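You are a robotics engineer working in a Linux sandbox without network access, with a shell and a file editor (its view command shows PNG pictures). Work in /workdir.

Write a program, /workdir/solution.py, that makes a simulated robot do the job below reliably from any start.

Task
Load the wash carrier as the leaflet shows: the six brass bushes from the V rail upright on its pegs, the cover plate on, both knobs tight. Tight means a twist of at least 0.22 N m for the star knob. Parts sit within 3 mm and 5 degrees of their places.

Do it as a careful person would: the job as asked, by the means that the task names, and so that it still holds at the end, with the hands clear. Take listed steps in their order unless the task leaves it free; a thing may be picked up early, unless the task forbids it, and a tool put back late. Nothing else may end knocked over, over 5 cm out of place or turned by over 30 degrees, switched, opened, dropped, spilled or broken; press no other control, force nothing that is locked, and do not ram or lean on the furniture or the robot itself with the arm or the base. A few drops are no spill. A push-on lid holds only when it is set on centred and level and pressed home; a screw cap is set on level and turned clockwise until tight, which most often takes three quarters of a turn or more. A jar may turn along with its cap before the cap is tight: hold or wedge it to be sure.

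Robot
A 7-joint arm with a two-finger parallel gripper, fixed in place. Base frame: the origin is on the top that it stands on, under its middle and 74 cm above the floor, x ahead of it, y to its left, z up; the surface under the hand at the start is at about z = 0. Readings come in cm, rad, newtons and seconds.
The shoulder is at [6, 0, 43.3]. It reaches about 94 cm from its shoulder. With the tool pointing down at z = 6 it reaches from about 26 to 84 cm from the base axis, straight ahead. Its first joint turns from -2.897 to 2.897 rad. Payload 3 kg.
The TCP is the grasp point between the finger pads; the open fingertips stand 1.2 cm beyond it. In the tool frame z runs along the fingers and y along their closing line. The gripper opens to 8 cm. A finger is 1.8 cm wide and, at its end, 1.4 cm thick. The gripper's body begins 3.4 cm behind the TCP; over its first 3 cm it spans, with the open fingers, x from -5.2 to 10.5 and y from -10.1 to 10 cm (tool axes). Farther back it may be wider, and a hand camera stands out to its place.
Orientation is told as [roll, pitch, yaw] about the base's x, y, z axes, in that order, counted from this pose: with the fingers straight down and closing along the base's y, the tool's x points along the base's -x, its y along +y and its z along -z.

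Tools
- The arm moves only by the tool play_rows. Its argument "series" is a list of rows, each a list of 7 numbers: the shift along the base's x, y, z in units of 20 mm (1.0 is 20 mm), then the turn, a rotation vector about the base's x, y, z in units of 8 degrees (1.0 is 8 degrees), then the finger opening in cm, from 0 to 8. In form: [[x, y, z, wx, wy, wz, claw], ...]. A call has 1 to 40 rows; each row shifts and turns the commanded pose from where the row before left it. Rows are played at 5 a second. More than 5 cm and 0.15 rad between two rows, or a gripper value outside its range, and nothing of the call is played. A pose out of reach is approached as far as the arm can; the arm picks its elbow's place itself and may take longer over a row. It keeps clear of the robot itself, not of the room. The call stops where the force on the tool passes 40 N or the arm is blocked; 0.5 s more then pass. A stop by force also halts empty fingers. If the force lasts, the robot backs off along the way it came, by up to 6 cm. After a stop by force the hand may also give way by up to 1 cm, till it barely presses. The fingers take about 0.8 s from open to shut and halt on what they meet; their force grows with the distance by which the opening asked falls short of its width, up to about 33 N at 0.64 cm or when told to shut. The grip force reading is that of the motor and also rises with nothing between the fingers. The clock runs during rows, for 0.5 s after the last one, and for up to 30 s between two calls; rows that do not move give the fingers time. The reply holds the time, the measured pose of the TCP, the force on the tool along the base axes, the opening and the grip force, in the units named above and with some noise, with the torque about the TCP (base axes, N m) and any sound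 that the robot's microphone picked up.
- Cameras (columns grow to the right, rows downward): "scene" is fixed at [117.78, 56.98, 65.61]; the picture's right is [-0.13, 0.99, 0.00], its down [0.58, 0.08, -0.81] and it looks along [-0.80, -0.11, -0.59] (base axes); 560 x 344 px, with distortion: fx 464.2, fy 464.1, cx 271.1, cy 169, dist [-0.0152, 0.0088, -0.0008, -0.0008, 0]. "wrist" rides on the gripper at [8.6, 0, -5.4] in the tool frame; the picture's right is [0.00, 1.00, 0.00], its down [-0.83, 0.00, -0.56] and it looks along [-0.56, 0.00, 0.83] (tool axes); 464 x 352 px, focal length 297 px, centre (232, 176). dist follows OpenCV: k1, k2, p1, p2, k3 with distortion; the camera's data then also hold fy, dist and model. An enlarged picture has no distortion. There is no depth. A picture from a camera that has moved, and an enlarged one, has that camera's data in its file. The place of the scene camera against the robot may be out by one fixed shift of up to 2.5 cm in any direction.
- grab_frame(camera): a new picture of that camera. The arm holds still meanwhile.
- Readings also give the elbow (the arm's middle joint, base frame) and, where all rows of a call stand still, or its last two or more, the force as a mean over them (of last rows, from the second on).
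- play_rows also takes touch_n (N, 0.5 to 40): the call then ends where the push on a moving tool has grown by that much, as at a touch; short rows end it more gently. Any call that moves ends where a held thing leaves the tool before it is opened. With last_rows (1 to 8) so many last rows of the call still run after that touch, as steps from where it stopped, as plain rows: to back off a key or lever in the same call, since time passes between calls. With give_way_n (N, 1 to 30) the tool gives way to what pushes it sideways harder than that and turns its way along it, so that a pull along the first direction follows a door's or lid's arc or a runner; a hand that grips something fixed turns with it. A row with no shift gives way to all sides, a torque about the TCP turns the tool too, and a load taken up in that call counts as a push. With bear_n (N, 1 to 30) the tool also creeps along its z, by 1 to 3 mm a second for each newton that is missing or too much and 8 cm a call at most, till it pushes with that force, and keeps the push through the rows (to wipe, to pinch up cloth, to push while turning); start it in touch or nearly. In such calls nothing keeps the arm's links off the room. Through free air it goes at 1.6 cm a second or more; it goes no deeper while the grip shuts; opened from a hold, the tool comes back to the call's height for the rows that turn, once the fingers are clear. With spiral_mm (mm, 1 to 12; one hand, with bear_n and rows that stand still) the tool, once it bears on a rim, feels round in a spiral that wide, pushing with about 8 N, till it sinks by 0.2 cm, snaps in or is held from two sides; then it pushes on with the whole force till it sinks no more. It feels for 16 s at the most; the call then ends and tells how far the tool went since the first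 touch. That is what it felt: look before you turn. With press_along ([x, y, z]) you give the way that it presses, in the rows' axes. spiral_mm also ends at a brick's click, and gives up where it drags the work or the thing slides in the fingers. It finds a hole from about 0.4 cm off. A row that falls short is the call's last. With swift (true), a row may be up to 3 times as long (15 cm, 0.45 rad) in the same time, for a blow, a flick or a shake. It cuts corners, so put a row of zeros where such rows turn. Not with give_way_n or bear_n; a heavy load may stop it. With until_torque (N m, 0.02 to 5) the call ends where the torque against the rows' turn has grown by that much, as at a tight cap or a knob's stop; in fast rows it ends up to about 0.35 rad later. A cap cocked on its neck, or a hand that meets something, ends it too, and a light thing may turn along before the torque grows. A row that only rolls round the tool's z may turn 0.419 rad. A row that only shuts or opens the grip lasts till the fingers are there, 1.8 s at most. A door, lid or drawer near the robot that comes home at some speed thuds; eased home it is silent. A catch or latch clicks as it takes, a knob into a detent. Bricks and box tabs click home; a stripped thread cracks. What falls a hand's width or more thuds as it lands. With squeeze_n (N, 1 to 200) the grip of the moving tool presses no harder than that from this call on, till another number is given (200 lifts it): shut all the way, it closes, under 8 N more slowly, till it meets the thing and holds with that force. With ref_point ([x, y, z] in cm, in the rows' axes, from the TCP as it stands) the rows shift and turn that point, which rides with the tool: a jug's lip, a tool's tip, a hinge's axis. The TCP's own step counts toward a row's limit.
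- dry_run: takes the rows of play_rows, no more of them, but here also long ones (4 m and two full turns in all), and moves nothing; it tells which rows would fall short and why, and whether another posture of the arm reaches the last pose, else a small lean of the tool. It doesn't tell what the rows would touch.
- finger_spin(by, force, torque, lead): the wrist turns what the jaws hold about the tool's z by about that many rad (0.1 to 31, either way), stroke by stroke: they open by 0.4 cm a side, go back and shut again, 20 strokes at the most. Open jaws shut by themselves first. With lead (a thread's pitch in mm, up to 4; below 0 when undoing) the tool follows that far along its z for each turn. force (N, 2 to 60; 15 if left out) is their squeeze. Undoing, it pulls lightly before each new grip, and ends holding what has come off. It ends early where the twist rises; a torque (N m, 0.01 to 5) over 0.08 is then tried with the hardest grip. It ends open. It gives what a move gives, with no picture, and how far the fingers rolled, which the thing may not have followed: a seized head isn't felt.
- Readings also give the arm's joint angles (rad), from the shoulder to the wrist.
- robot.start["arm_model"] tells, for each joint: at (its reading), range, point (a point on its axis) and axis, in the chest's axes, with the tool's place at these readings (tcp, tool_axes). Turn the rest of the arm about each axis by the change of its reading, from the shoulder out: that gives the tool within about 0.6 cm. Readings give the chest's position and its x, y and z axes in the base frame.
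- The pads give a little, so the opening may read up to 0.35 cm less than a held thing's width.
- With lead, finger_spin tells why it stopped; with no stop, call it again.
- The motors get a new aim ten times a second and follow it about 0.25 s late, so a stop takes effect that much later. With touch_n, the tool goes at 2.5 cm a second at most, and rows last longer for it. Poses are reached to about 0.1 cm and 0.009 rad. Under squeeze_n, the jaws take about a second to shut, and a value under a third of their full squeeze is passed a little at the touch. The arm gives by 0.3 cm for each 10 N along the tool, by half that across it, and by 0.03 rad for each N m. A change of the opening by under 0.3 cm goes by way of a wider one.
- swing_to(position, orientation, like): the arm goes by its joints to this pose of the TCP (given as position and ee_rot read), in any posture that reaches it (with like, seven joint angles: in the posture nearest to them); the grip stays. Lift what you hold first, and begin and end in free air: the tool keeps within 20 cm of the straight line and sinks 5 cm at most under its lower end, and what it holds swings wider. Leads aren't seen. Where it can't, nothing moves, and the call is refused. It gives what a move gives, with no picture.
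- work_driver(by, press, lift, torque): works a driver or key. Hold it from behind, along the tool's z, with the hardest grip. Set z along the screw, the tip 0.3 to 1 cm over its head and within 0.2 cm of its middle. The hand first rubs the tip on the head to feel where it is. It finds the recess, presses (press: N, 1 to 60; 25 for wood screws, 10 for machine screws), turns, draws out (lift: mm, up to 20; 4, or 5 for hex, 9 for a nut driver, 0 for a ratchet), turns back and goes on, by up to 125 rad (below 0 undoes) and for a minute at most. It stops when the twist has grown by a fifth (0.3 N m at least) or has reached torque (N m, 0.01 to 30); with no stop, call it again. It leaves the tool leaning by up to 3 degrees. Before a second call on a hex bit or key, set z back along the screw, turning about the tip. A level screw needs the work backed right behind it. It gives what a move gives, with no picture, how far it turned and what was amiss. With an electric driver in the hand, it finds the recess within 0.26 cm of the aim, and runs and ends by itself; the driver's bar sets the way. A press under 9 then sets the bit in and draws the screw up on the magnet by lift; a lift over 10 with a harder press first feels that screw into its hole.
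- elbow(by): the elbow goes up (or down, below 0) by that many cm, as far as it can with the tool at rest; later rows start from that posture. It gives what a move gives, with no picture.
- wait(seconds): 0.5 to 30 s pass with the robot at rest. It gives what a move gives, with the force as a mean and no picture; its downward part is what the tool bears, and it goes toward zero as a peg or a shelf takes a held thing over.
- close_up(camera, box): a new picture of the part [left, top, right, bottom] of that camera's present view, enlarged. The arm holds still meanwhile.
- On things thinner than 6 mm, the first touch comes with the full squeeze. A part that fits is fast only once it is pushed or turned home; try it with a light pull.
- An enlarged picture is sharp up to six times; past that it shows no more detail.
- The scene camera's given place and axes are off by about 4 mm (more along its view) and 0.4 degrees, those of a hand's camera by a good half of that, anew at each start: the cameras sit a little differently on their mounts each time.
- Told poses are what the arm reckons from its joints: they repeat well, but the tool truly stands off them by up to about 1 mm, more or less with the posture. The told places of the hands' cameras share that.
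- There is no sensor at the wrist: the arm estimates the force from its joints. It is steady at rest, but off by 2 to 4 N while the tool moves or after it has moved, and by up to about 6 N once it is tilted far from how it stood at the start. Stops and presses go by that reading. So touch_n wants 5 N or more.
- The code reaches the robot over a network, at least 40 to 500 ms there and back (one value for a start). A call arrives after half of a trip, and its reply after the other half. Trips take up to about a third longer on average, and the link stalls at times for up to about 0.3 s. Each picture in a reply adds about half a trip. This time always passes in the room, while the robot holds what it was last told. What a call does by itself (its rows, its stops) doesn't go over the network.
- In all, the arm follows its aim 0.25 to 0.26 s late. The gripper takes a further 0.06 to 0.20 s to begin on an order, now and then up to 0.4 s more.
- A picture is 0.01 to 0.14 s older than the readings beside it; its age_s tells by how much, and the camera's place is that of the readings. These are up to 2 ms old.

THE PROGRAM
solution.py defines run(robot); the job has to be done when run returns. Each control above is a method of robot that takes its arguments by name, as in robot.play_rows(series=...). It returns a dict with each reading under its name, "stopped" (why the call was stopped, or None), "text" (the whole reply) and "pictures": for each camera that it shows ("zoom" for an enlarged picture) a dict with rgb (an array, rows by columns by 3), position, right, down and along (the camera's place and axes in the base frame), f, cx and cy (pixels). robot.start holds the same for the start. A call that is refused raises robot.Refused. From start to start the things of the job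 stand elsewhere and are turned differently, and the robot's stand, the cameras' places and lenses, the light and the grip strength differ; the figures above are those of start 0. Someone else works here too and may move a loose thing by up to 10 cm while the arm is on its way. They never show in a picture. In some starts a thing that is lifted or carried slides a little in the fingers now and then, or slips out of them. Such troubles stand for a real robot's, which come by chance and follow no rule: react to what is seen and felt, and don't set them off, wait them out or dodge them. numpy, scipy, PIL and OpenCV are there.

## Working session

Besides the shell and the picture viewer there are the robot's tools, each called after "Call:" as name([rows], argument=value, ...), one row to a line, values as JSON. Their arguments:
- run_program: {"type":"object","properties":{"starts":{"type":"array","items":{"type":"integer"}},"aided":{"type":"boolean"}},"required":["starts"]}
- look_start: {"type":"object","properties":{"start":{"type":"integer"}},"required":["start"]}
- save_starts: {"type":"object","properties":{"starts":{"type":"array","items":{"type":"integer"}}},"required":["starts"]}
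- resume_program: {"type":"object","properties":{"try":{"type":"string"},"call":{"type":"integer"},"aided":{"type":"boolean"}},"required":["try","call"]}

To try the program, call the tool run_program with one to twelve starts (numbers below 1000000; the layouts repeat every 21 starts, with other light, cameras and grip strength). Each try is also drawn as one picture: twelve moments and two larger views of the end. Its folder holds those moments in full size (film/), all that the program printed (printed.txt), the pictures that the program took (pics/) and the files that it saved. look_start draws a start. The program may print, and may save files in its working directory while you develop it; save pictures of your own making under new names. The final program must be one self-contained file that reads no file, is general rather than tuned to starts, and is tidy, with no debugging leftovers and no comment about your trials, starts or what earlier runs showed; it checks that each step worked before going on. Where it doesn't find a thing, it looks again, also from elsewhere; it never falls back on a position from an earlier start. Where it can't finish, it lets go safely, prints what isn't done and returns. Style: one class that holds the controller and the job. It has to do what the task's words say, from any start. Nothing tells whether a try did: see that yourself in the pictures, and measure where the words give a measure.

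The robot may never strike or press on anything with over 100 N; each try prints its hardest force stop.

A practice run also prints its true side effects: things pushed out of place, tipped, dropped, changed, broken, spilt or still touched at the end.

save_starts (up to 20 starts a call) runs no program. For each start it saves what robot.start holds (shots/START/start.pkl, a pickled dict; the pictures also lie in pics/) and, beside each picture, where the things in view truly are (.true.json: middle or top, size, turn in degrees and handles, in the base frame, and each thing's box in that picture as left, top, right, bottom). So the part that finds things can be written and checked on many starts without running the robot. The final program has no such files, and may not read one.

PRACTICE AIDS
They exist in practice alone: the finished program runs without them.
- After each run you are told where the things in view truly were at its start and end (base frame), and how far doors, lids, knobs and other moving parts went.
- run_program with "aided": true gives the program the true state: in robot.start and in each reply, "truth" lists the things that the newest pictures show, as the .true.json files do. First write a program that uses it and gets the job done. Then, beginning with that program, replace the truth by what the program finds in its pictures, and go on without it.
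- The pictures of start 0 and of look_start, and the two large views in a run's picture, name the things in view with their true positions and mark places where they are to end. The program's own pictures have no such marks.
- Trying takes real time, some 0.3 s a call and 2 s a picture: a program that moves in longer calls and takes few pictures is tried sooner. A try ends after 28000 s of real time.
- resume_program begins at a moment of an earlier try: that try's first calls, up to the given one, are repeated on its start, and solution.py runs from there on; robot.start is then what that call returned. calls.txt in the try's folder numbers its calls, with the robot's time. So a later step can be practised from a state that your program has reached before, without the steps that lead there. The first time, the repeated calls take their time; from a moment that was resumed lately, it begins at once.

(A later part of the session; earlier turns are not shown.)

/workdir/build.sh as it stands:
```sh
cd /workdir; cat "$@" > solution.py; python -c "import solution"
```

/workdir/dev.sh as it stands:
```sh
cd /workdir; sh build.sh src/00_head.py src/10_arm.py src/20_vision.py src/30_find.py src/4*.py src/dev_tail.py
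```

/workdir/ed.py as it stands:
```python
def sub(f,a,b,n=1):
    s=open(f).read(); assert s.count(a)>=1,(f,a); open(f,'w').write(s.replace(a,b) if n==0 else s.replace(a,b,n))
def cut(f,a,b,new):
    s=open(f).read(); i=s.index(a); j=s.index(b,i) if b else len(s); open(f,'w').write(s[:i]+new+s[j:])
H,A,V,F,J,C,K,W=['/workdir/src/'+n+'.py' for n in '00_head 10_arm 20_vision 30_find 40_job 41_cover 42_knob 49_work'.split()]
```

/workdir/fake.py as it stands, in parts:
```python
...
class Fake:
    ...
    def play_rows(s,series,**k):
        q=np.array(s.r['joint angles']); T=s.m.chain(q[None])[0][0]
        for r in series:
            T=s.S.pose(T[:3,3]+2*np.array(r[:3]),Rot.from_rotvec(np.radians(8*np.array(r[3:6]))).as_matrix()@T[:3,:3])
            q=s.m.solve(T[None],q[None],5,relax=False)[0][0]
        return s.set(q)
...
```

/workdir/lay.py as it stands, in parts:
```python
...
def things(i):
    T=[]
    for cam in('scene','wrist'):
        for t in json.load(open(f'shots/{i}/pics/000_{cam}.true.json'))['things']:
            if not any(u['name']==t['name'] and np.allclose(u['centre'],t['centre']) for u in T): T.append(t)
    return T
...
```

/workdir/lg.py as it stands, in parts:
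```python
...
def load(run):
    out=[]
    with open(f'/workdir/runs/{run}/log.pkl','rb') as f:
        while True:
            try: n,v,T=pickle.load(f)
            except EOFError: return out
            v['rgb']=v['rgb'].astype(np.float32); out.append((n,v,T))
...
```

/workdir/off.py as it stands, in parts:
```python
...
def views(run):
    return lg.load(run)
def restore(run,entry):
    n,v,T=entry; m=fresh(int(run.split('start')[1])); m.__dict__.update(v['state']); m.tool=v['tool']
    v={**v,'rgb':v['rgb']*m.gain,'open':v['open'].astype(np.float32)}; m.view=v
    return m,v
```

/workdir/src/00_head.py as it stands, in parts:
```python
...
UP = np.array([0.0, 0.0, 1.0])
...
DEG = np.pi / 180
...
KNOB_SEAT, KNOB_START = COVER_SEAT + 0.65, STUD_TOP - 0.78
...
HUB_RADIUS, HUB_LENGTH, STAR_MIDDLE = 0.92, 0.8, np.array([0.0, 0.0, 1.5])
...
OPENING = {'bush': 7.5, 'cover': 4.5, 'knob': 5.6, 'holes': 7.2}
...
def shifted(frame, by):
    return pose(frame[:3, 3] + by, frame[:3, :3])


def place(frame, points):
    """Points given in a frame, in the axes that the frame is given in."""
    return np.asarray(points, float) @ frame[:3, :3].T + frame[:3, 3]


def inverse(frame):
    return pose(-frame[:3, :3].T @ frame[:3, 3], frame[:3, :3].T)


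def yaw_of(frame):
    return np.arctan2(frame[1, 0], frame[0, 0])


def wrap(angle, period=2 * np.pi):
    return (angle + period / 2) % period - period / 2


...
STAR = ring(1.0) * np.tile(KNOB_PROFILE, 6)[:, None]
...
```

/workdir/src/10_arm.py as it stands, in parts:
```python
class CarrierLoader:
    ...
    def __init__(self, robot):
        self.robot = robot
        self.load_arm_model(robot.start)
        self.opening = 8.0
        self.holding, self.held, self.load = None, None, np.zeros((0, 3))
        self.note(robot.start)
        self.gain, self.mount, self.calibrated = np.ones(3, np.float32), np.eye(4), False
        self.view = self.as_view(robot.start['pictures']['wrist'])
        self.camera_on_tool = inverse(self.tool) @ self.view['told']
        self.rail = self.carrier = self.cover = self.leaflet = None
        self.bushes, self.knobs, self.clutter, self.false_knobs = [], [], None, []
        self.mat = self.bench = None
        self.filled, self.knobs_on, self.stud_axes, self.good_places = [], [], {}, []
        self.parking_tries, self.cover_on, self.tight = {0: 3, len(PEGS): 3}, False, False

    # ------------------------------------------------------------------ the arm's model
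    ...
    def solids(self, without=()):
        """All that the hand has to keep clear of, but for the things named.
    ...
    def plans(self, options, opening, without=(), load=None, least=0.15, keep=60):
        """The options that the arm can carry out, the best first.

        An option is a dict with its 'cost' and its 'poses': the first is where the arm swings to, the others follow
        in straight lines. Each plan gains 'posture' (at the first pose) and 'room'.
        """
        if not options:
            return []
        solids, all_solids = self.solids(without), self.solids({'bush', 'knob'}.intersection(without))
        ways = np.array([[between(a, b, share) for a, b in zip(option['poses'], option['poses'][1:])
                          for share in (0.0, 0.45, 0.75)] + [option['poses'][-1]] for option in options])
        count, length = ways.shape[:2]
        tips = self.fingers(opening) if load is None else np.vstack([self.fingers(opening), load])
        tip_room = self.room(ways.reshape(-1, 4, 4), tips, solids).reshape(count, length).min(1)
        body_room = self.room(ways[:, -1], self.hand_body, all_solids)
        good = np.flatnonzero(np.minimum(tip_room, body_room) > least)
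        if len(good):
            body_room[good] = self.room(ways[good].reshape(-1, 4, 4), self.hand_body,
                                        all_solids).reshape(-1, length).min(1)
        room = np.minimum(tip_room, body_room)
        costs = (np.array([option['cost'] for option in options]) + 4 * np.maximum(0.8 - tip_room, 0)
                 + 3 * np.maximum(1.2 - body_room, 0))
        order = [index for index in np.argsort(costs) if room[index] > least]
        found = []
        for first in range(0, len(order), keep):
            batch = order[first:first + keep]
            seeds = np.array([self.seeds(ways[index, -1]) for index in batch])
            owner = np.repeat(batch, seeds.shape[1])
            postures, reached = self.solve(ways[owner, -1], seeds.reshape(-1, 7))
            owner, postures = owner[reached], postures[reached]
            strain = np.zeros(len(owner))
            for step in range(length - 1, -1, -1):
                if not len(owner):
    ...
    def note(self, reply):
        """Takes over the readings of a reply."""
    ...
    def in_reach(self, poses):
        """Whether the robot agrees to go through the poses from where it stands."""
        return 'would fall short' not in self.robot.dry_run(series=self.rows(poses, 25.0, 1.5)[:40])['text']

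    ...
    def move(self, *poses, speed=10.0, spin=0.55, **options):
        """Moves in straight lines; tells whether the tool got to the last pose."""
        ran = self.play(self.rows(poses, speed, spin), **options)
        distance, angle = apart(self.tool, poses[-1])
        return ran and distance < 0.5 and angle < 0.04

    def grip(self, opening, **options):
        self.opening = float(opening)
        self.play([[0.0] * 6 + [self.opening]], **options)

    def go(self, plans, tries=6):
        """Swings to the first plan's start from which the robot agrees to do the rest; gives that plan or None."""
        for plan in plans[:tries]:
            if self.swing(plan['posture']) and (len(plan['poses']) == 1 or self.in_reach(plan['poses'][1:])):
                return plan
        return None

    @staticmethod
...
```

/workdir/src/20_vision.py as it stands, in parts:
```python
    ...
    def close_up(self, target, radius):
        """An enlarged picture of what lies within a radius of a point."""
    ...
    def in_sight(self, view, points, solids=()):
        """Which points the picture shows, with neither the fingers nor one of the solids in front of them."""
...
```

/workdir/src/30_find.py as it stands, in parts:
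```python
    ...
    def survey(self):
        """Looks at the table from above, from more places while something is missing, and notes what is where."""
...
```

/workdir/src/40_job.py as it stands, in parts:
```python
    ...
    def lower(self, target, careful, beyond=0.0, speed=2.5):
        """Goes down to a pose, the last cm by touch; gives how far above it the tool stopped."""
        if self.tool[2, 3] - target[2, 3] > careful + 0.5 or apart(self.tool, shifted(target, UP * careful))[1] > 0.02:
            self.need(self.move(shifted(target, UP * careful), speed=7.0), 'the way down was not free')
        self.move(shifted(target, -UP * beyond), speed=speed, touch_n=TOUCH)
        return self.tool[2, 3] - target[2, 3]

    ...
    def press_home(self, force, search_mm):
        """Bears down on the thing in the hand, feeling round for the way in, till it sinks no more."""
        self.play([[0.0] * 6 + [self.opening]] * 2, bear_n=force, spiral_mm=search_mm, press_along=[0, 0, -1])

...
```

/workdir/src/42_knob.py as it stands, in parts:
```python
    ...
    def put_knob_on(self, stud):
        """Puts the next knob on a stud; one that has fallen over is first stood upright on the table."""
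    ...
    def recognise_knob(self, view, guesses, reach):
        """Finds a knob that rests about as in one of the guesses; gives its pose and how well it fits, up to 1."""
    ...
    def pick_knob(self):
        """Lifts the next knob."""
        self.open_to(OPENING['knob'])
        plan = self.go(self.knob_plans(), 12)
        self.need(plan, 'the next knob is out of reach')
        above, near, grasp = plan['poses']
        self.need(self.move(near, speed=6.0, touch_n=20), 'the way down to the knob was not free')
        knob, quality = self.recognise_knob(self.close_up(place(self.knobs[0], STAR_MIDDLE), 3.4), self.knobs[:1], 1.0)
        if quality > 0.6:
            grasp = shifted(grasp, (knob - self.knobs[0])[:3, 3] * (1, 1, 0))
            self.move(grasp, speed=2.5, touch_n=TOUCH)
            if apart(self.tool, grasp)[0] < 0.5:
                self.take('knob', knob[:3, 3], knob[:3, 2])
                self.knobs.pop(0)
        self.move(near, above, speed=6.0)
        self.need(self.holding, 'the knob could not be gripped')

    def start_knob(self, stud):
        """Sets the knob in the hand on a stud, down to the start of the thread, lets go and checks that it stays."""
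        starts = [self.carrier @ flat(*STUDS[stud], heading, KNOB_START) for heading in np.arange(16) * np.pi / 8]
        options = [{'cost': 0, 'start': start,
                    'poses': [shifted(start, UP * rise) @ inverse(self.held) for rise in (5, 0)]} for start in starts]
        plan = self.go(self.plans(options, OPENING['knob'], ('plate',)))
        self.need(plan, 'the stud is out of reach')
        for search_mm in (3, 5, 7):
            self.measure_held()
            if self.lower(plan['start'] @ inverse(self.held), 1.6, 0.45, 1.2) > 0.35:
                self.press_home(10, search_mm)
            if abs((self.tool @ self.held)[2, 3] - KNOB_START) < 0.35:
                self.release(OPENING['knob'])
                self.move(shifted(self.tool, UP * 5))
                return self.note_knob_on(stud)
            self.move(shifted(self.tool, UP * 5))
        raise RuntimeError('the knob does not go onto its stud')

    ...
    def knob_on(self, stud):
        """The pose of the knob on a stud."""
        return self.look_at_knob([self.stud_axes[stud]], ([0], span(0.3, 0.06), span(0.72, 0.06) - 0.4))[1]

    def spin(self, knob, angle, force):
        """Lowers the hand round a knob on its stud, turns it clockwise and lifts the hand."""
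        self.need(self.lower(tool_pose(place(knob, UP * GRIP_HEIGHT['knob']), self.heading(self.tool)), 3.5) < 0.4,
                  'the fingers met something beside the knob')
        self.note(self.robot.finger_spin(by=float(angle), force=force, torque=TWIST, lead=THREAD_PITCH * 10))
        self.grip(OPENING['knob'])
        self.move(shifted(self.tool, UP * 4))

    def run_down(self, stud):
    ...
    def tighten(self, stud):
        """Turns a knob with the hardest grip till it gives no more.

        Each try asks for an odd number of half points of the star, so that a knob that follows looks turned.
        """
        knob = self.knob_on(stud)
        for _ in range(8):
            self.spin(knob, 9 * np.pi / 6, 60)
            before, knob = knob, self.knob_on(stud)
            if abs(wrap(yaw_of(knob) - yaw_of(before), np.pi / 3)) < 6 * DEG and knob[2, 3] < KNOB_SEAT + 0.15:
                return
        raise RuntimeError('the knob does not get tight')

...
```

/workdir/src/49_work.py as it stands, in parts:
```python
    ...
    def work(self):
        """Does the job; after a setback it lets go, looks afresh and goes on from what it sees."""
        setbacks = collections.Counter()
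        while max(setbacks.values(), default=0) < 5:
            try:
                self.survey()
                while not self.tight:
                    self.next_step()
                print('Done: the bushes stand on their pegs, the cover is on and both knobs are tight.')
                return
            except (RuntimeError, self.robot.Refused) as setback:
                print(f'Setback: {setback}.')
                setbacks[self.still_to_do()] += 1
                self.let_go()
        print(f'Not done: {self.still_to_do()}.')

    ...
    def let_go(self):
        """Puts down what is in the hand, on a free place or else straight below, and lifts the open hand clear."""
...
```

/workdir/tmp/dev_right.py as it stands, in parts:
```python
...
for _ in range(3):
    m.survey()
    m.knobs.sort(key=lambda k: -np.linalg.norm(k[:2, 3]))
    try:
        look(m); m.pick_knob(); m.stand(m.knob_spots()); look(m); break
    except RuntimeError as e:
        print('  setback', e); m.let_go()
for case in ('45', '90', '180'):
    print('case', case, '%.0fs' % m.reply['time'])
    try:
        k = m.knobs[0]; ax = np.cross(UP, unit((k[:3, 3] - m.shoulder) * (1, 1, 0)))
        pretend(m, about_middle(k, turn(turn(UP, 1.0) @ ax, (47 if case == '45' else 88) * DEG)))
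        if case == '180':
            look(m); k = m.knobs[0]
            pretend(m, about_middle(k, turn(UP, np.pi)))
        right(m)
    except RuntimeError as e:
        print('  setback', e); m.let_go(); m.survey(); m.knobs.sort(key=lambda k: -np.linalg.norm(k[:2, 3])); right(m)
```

View /workdir/tmp/s.png

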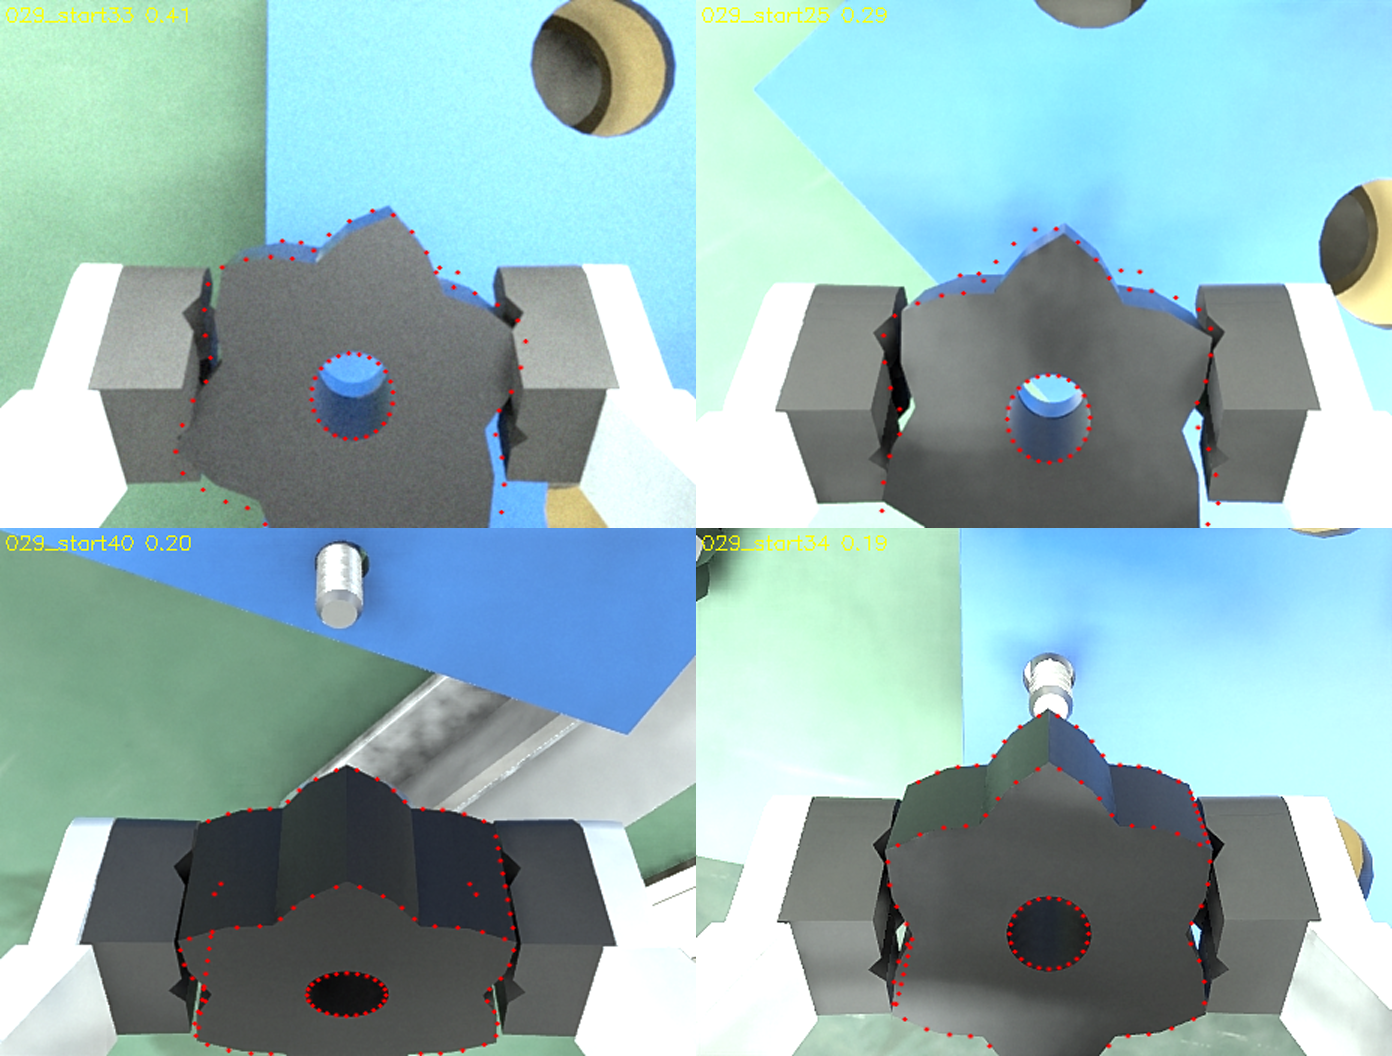

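```bash
cd /workdir && python3 - <<'E'
from ed import *
sub(K, """        knob, quality = self.recognise_knob(self.close_up(place(self.knobs[0], STAR_MIDDLE), 3.4), self.knobs[:1], 1.0)
        if quality > 0.6:
""", """        view = self.close_up(place(self.knobs[0], STAR_MIDDLE), 3.4)
        hidden = self.in_sight(view, place(self.knobs[0], STAR + STAR_MIDDLE), self.solids(('knob', 'table'))).mean() < 0.5
        knob, quality = (self.knobs[0], 1.0) if hidden else self.recognise_knob(view, self.knobs[:1], 1.0)
        if quality > 0.6:
""")
sub(K, '"""Lifts the next knob."""', '"""Lifts the next knob, after a last look at it unless something stands between it and the camera."""')
sub(K, """            if self.lower(plan['start'] @ inverse(self.held), 1.6, 0.45, 1.2) > 0.35:
                self.press_home(10, search_mm)
            if abs((self.tool @ self.held)[2, 3] - KNOB_START) < 0.35:
""", """            touch = self.lower(plan['start'] @ inverse(self.held), 1.6, 0.45, 1.2)
            if touch > 0.35:
                self.press_home(10, search_mm)
            if -0.35 < (self.tool @ self.held)[2, 3] - KNOB_START < max(0.4, touch - 0.5):
""")
sub(K, '''"""Lowers the hand round a knob on its stud, turns it clockwise and lifts the hand."""''', '''"""Lowers the hand round a knob, turns it clockwise and lifts the hand; tells whether no force stopped it."""''')
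sub(K, """        self.grip(OPENING['knob'])
        self.move(shifted(self.tool, UP * 4))
""", """        unhindered = not self.stopped or 'twist' in self.stopped
        self.grip(OPENING['knob'])
        self.move(shifted(self.tool, UP * 4))
        return unhindered
""")
sub(K, """            self.spin(knob, 9 * np.pi / 6, 60)
            before, knob = knob, self.knob_on(stud)
            if abs(wrap(yaw_of(knob) - yaw_of(before), np.pi / 3)) < 6 * DEG and knob[2, 3] < KNOB_SEAT + 0.15:
""", """            unhindered = self.spin(knob, 9 * np.pi / 6, 60)
            before, knob = knob, self.knob_on(stud)
            turned = abs(wrap(yaw_of(knob) - yaw_of(before), np.pi / 3)) > 6 * DEG
            if unhindered and not turned and knob[2, 3] < KNOB_SEAT + 0.15:
""")
sub(A, """                 + 3 * np.maximum(1.2 - body_room, 0))
""", """                 + 3 * np.maximum(1.2 - body_room, 0))
        for failed in self.failed_poses:
            costs += 1.5 * (np.abs(ways[:, -1] - failed)[:, :3] < (0.3, 0.3, 0.3, 3.0)).all((1, 2))
""")
sub(A, """        in straight lines. Each plan gains 'posture' (at the first pose) and 'room'.
""", """        in straight lines. Each plan gains 'posture' (at the first pose) and 'room'. An option costs more if one like it
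        has ended in a setback.
""")
sub(A, """self.in_reach(plan['poses'][1:])):
                return plan
""", """self.in_reach(plan['poses'][1:])):
                self.aim = plan['poses'][-1]
                return plan
""")
sub(A, "        self.filled, self.knobs_on, self.stud_axes, self.good_places = [], [], {}, []\n", "        self.filled, self.knobs_on, self.stud_axes, self.good_places = [], [], {}, []\n        self.aim, self.failed_poses = self.tool, []\n")
sub(W, "                self.let_go()\n        print", "                self.failed_poses.append(self.aim)\n                self.let_go()\n        print")
E
sh dev.sh; cat > tmp/pk.py <<'E'
import sys; sys.path.insert(0,'/workdir')
from off import *
import glob
for run in sorted(glob.glob('runs/029_*')):
    run=run[5:]; out=[]
    for e in views(run):
        if 'close_up<pick_knob' in e[0]:
            m,v=restore(run,e)
            out.append('%.2f/%.2f'%(m.in_sight(v, place(m.knobs[0], STAR + STAR_MIDDLE), m.solids(('knob', 'table'))).mean(), m.recognise_knob(v,m.knobs[:1],1.0)[1]))
    print(run,out)
E
python3 tmp/pk.py
```

```text
029_start21 ['1.00/0.85', '1.00/0.95']
029_start22 ['1.00/0.97', '0.08/0.48', '0.04/0.46', '0.08/0.43', '0.08/0.46', '0.08/0.46']
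029_start23 ['1.00/0.94', '0.71/0.94', '1.00/0.96']
029_start25 ['1.00/0.80', '1.00/0.96']
029_start29 ['1.00/0.94', '1.00/0.92']
029_start31 ['1.00/0.95', '1.00/0.92']
029_start33 ['1.00/0.97', '1.00/0.93', '1.00/0.94']
029_start34 ['1.00/0.97', '1.00/0.95']
029_start35 ['1.00/0.92', '1.00/0.87']
029_start36 ['1.00/0.95', '1.00/0.95']
029_start39 ['1.00/0.95', '1.00/0.96', '1.00/0.96']
029_start40 ['0.62/0.93', '0.50/0.94', '1.00/0.92']
```

```bash
cd /workdir && python3 - <<'E'
from ed import *
cut(K, "        hidden = self.in_sight(view, place(self.knobs[0], STAR", "            grasp = shifted(grasp, (knob", """        knob, quality = self.recognise_knob(view, self.knobs[:1], 1.0)
        showing = self.in_sight(view, place(self.knobs[0], STAR + STAR_MIDDLE), self.solids(('knob', 'table'))).mean()
        if quality < 0.7 and showing < 0.6:
            knob, quality = self.knobs[0], 1.0
        if quality > 0.6:
""")
E
sh dev.sh; grep -l 'slipped' runs/*/printed.txt; python3 - <<'E'
import re,glob
for f in sorted(glob.glob('/workdir/runs/0[12]*/log.txt')):
    prev=None
    for l in open(f):
        m=re.search(r'gap ([\d.]+) ([\d.]+)',l)
        if m and l[0].isdigit():
            g=float(m[1])
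            if prev and prev[0]>1.2 and prev[1]>10 and g<1.0: print(f[14:26]); print('  ',prev[2][:150].strip()); print('  ',l[:260].strip())
            prev=(g,float(m[2]),l)
E
```

```text
runs/025_start24/printed.txt
runs/025_start26/printed.txt
runs/026_start40/printed.txt
runs/028_start27/printed.txt
runs/028_start40/printed.txt
runs/029_start22/printed.txt
017_start1/l
   232 433s play_ <module><<module> {'bear_n': 8, 'spiral_mm': 3, 'press_along': [0, 0, -1]} p [14.21, -33.64, 11.56] r [ -0.4   14.73 -45.78] f [0.1, -1
   234 492s finge <module><<module> {'by': 20, 'force': 15, 'torque': 0.3, 'lead': 1.25} p [14.66, -34.13, 12.9] r [ -13.81   -5.21 -156.42] f [1.2, -0.8, 0.2] gap 0.0 18.0 the grip shut on nothing
025_start24/
   269 540s play_ close_on_knob<pick_knob  p [80.51, -0.46, 14.98] r [ 0.17  0.17 -0.23] f [-1.4, 0.0, -1.0] gap 3.44 30.4
   270 543s swing start_knob<method  p [68.5, -0.44, 27.62] r [ 0.23 -0.4  -0.29] f [-1.7, -0.8, 1.5] gap 0.0 23.2 the held thing left the tool; the commanded pose is now the measured one
025_start24/
   307 609s play_ grip<take  p [79.54, -0.35, 2.08] r [  0.29   0.52 132.53] f [-0.2, -0.9, 0.1] gap 3.44 31.0
   308 612s play_ close_on_knob<pick_knob  p [79.67, -0.48, 10.6] r [ -0.17   0.   132.53] f [-0.1, -0.7, 1.8] gap 0.0 24.5 stopped in row 11: the held thing left the tool; the commanded pose is now the measured one
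025_start26/
   256 491s play_ close_on_knob<pick_knob  p [26.94, 5.62, 11.99] r [-0.17 41.88 72.88] f [-0.6, 1.2, -1.9] gap 3.42 40.1
   257 498s swing stand<put_knob_on  p [28.12, -9.71, 17.61] r [ -0.97  44.86 -50.82] f [0.4, -1.5, 0.7] gap 0.0 28.0 the held thing left the tool; the commanded pose is now the measured one
025_start26/
   288 561s play_ close_on_knob<put_knob_on  p [11.36, -25.92, 11.02] r [ -0.11   0.4  180.02] f [-1.8, 0.0, 0.4] gap 3.42 39.5
   291 564s play_ start_knob<method  p [16.93, -38.54, 17.22] r [  15.58    3.61 -165.87] f [-0.7, -0.5, -0.7] gap 0.0 30.9 stopped in row 8: the held thing left the tool; the commanded pose is now the measured one
026_start40/
   238 445s play_ grip<take  p [41.75, 21.24, 1.58] r [-0.17  0.   93.39] f [-1.1, -0.4, 0.8] gap 3.34 32.9
   239 448s play_ pick_knob<put_knob_on  p [41.81, 21.15, 8.14] r [-0.29  0.   92.99] f [-0.6, -0.5, 0.8] gap 0.0 23.0 stopped in row 9: the held thing left the tool; the commanded pose is now the measured one
028_start27/
   50 111s play_ grip<take  p [75.66, -21.44, 1.75] r [ 0.4  16.33 32.2 ] f [1.1, 0.9, 1.2] gap 3.36 45.4
   51 113s play_ pick_knob<pretend  p [75.8, -21.51, 7.33] r [-0.29 15.81 31.97] f [0.0, -1.2, 1.5] gap 0.0 27.8 stopped in row 8: the held thing left the tool; the commanded pose is now the measured one
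028_start27/
   123 289s play_ grip<take  p [28.09, -11.35, 1.53] r [ -0.11   0.11 -36.27] f [0.9, -1.0, 1.3] gap 3.43 45.3
   124 291s play_ pick_knob<pretend  p [28.03, -11.33, 7.35] r [ -0.11   0.11 -36.27] f [0.8, -0.9, 1.3] gap 0.0 35.3 stopped in row 9: the held thing left the tool; the commanded pose is now the measured one
028_start40/
   143 323s play_ grip<take  p [68.47, -9.88, 1.86] r [ -0.11  42.   104.11] f [-1.6, -0.4, 0.5] gap 3.46 33.2
   144 326s play_ pick_knob<pretend  p [68.49, -9.98, 15.24] r [  0.4   41.88 104.62] f [-1.8, 0.2, -0.2] gap 0.0 23.4
029_start22/
   219 371s play_ grip<take  p [48.89, -66.89, 3.96] r [ -0.4   11.97 126.8 ] f [0.1, 1.3, 0.6] gap 1.8 25.9
   220 373s play_ fetch_cover<method  p [48.87, -66.9, 5.92] r [ -0.4   11.97 126.8 ] f [-0.1, 2.9, 1.4] gap 0.0 18.3
029_start22/
   238 406s play_ grip<take  p [48.87, -66.84, 3.99] r [  0.11  12.09 127.14] f [0.0, 1.9, 0.3] gap 1.8 25.8
   239 408s play_ fetch_cover<method  p [48.96, -66.83, 6.07] r [  0.11  12.09 127.14] f [2.1, 0.9, -0.1] gap 0.0 0.1
```

```bash
cd /workdir && cat > dev_main.py <<'E'
T = [t for t in m.robot.truth if 'carrier' in t['name']] if m.robot.truth else []
import lay as _l
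E
cat lay.py | head -20; python3 - <<'E'
import pickle,glob
for i in range(20):
    s=pickle.load(open(f'/workdir/shots/{i}/start.pkl','rb')); print(i,s['position'],end=' | ')
E
grep -h '^[12] ' runs/029_start2[125]/log.txt | cut -c1-120; ls runs/029_start21; head -3 runs/029_start21/calls.txt
```

```text
import json,numpy as np,cv2,glob
def things(i):
    T=[]
    for cam in('scene','wrist'):
        for t in json.load(open(f'shots/{i}/pics/000_{cam}.true.json'))['things']:
            if not any(u['name']==t['name'] and np.allclose(u['centre'],t['centre']) for u in T): T.append(t)
    return T
if __name__=='__main__':
    s=2.6; ims=[]
    for i in range(20):
        im=np.full((int(150*s),int(150*s),3),255,np.uint8); T=things(i)
        bs=np.array([t['centre'] for t in T if t['name']=='brass bush']); 
        P=lambda p:(np.array([(p[0]+45)*s,(cy+75-p[1])*s])).round().astype(int)
        c=bs.mean(0); cy=c[1]*0.5
        d=bs[-1]-bs[0]; y=np.arctan2(d[1],d[0]); 
        lf=[t for t in T if t['name']=='leaflet']
        if lf: y=np.radians(lf[0]['yaw'])
        def rect(c,y,u0,u1,v0,v1,col):
            R=np.array([[np.cos(y),-np.sin(y)],[np.sin(y),np.cos(y)]])
            cv2.polylines(im,[np.array([P(np.array(c[:2])+R@q) for q in((u0,v0),(u1,v0),(u1,v1),(u0,v1))])],True,col,1)
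0 [31.21, 43.72, 32.35] | 1 [27.51, -46.29, 34.56] | 2 [51.65, -19.7, 26.12] | 3 [38.91, -33.37, 30.04] | 4 [1.17, -42.66, 26.49] | 5 [37.85, -30.34, 33.34] | 6 [40.79, -28.14, 25.63] | 7 [51.76, 21.28, 33.53] | 8 [33.56, -35.05, 24.51] | 9 [36.42, -40.64, 25.45] | 10 [50.29, 3.85, 34.06] | 11 [21.93, -45.93, 30.72] | 12 [46.36, -14.43, 31.04] | 13 [37.0, -39.28, 29.37] | 14 [52.28, 3.64, 32.77] | 15 [52.1, 12.98, 34.67] | 16 [42.62, 12.95, 25.3] | 17 [47.55, 9.52, 27.68] | 18 [46.75, 13.03, 33.58] | 19 [28.94, 42.78, 35.2] | 1 2s play_ survey<method  p [22.3, 40.31, 41.23] r [0. 0. 0.] f [1.6, 1.7, -1.6] gap 7.99 0.1 
2 4s play_ find_rail<survey  p [17.66, 28.7, 52.07] r [  0.11   0.11 -11.97] f [0.8, 1.7, -1.4] gap 7.99 0.1 
1 2s play_ survey<method  p [43.02, -13.25, 41.96] r [ 0.06 -0.17 -0.11] f [0.0, 2.4, 0.6] gap 7.99 0.1 
2 4s play_ find_rail<survey  p [35.18, -10.43, 52.04] r [-0.23 -0.06 60.22] f [1.3, 2.4, 1.2] gap 7.99 0.1 
1 2s play_ survey<method  p [40.5, -17.8, 36.34] r [0. 0. 0.] f [-1.6, 1.8, 0.5] gap 7.99 0.0 
2 4s play_ find_rail<survey  p [33.47, -14.3, 52.04] r [-0.17 -0.23 52.94] f [-2.2, 0.7, -0.8] gap 7.99 0.1 
calls.txt
film
film.png
log.pkl
log.txt
pics
printed.txt
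solution.py
state_0.pkl
state_106.pkl
state_11.pkl
state_135.pkl
state_165.pkl
state_19.pkl
state_194.pkl
state_217.pkl
state_226.pkl
state_234.pkl
state_245.pkl
state_255.pkl
state_266.pkl
state_277.pkl
state_297.pkl
state_317.pkl
state_344.pkl
state_372.pkl
state_384.pkl
state_47.pkl
state_77.pkl
1 2.2 s play_rows
2 4.4 s play_rows
3 4.7 s grab_frame
```

```bash
cd /workdir && python3 - <<'E'
import lay
C={i:[t['centre'][:2] for t in lay.things(i) if 'carrier' in t['name']][0] for i in range(20)}
open('dev_main.py','w').write('CAR = %r\n'%C + '''
m.survey()
layout = min(CAR, key=lambda i: np.linalg.norm(CAR[i] - m.carrier[:2, 3]))
CASES = {0: ('bush', 'take', (1,), 3), 1: ('bush', 'take', (1,), 6), 2: ('bush', 'take', (2,), 3), 3: ('bush', 'take', (2,), 7),
         4: ('bush', 'held', (1,), 0), 5: ('bush', 'held', (2,), 0), 6: ('knob', 'take', (1, 2), 3), 7: ('knob', 'take', (1, 2), 5),
         8: ('knob', 'take', (1, 2), 7), 9: ('knob', 'take', (1, 2), 10), 11: ('bush', 'take', (3,), 4), 12: ('knob', 'take', (1, 2, 3, 4), 6)}
thing, when, counts, height = CASES[layout]
print('case', layout, CASES[layout])
count = [0]
def slip():
    count[0] += 1
    if count[0] in counts:
        if height: m.move(shifted(m.tool, UP * height), speed=6.0)
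        m.robot.play_rows(series=[[0] * 6 + [min(8, m.gap + 1.0)]] + [[0, 0, 0.5, 0, 0, 0, min(8, m.gap + 1.0)]] * 3)
        m.note(m.robot.play_rows(series=[[0] * 6 + [0]]))
take, held, step = m.take, m.measure_held, m.next_step
def take2(name, *a, **k):
    take(name, *a, **k)
    if name == thing and when == 'take': slip()
def held2():
    if m.holding == thing and when == 'held': slip()
    held()
def step2():
    if thing == 'bush':
        if len(m.filled) >= 3: m.tight = True
        else: step()
    elif len(m.knobs_on) == 2 or (m.knobs_on and count[0] > max(counts)): m.tight = True
    else: m.put_knob_on(1 - (0 not in m.knobs_on))
m.take, m.measure_held, m.next_step = take2, held2, step2
m.parking_tries = {}
m.work()
''')
E
sh dev.sh
```

```text
(no output)
```

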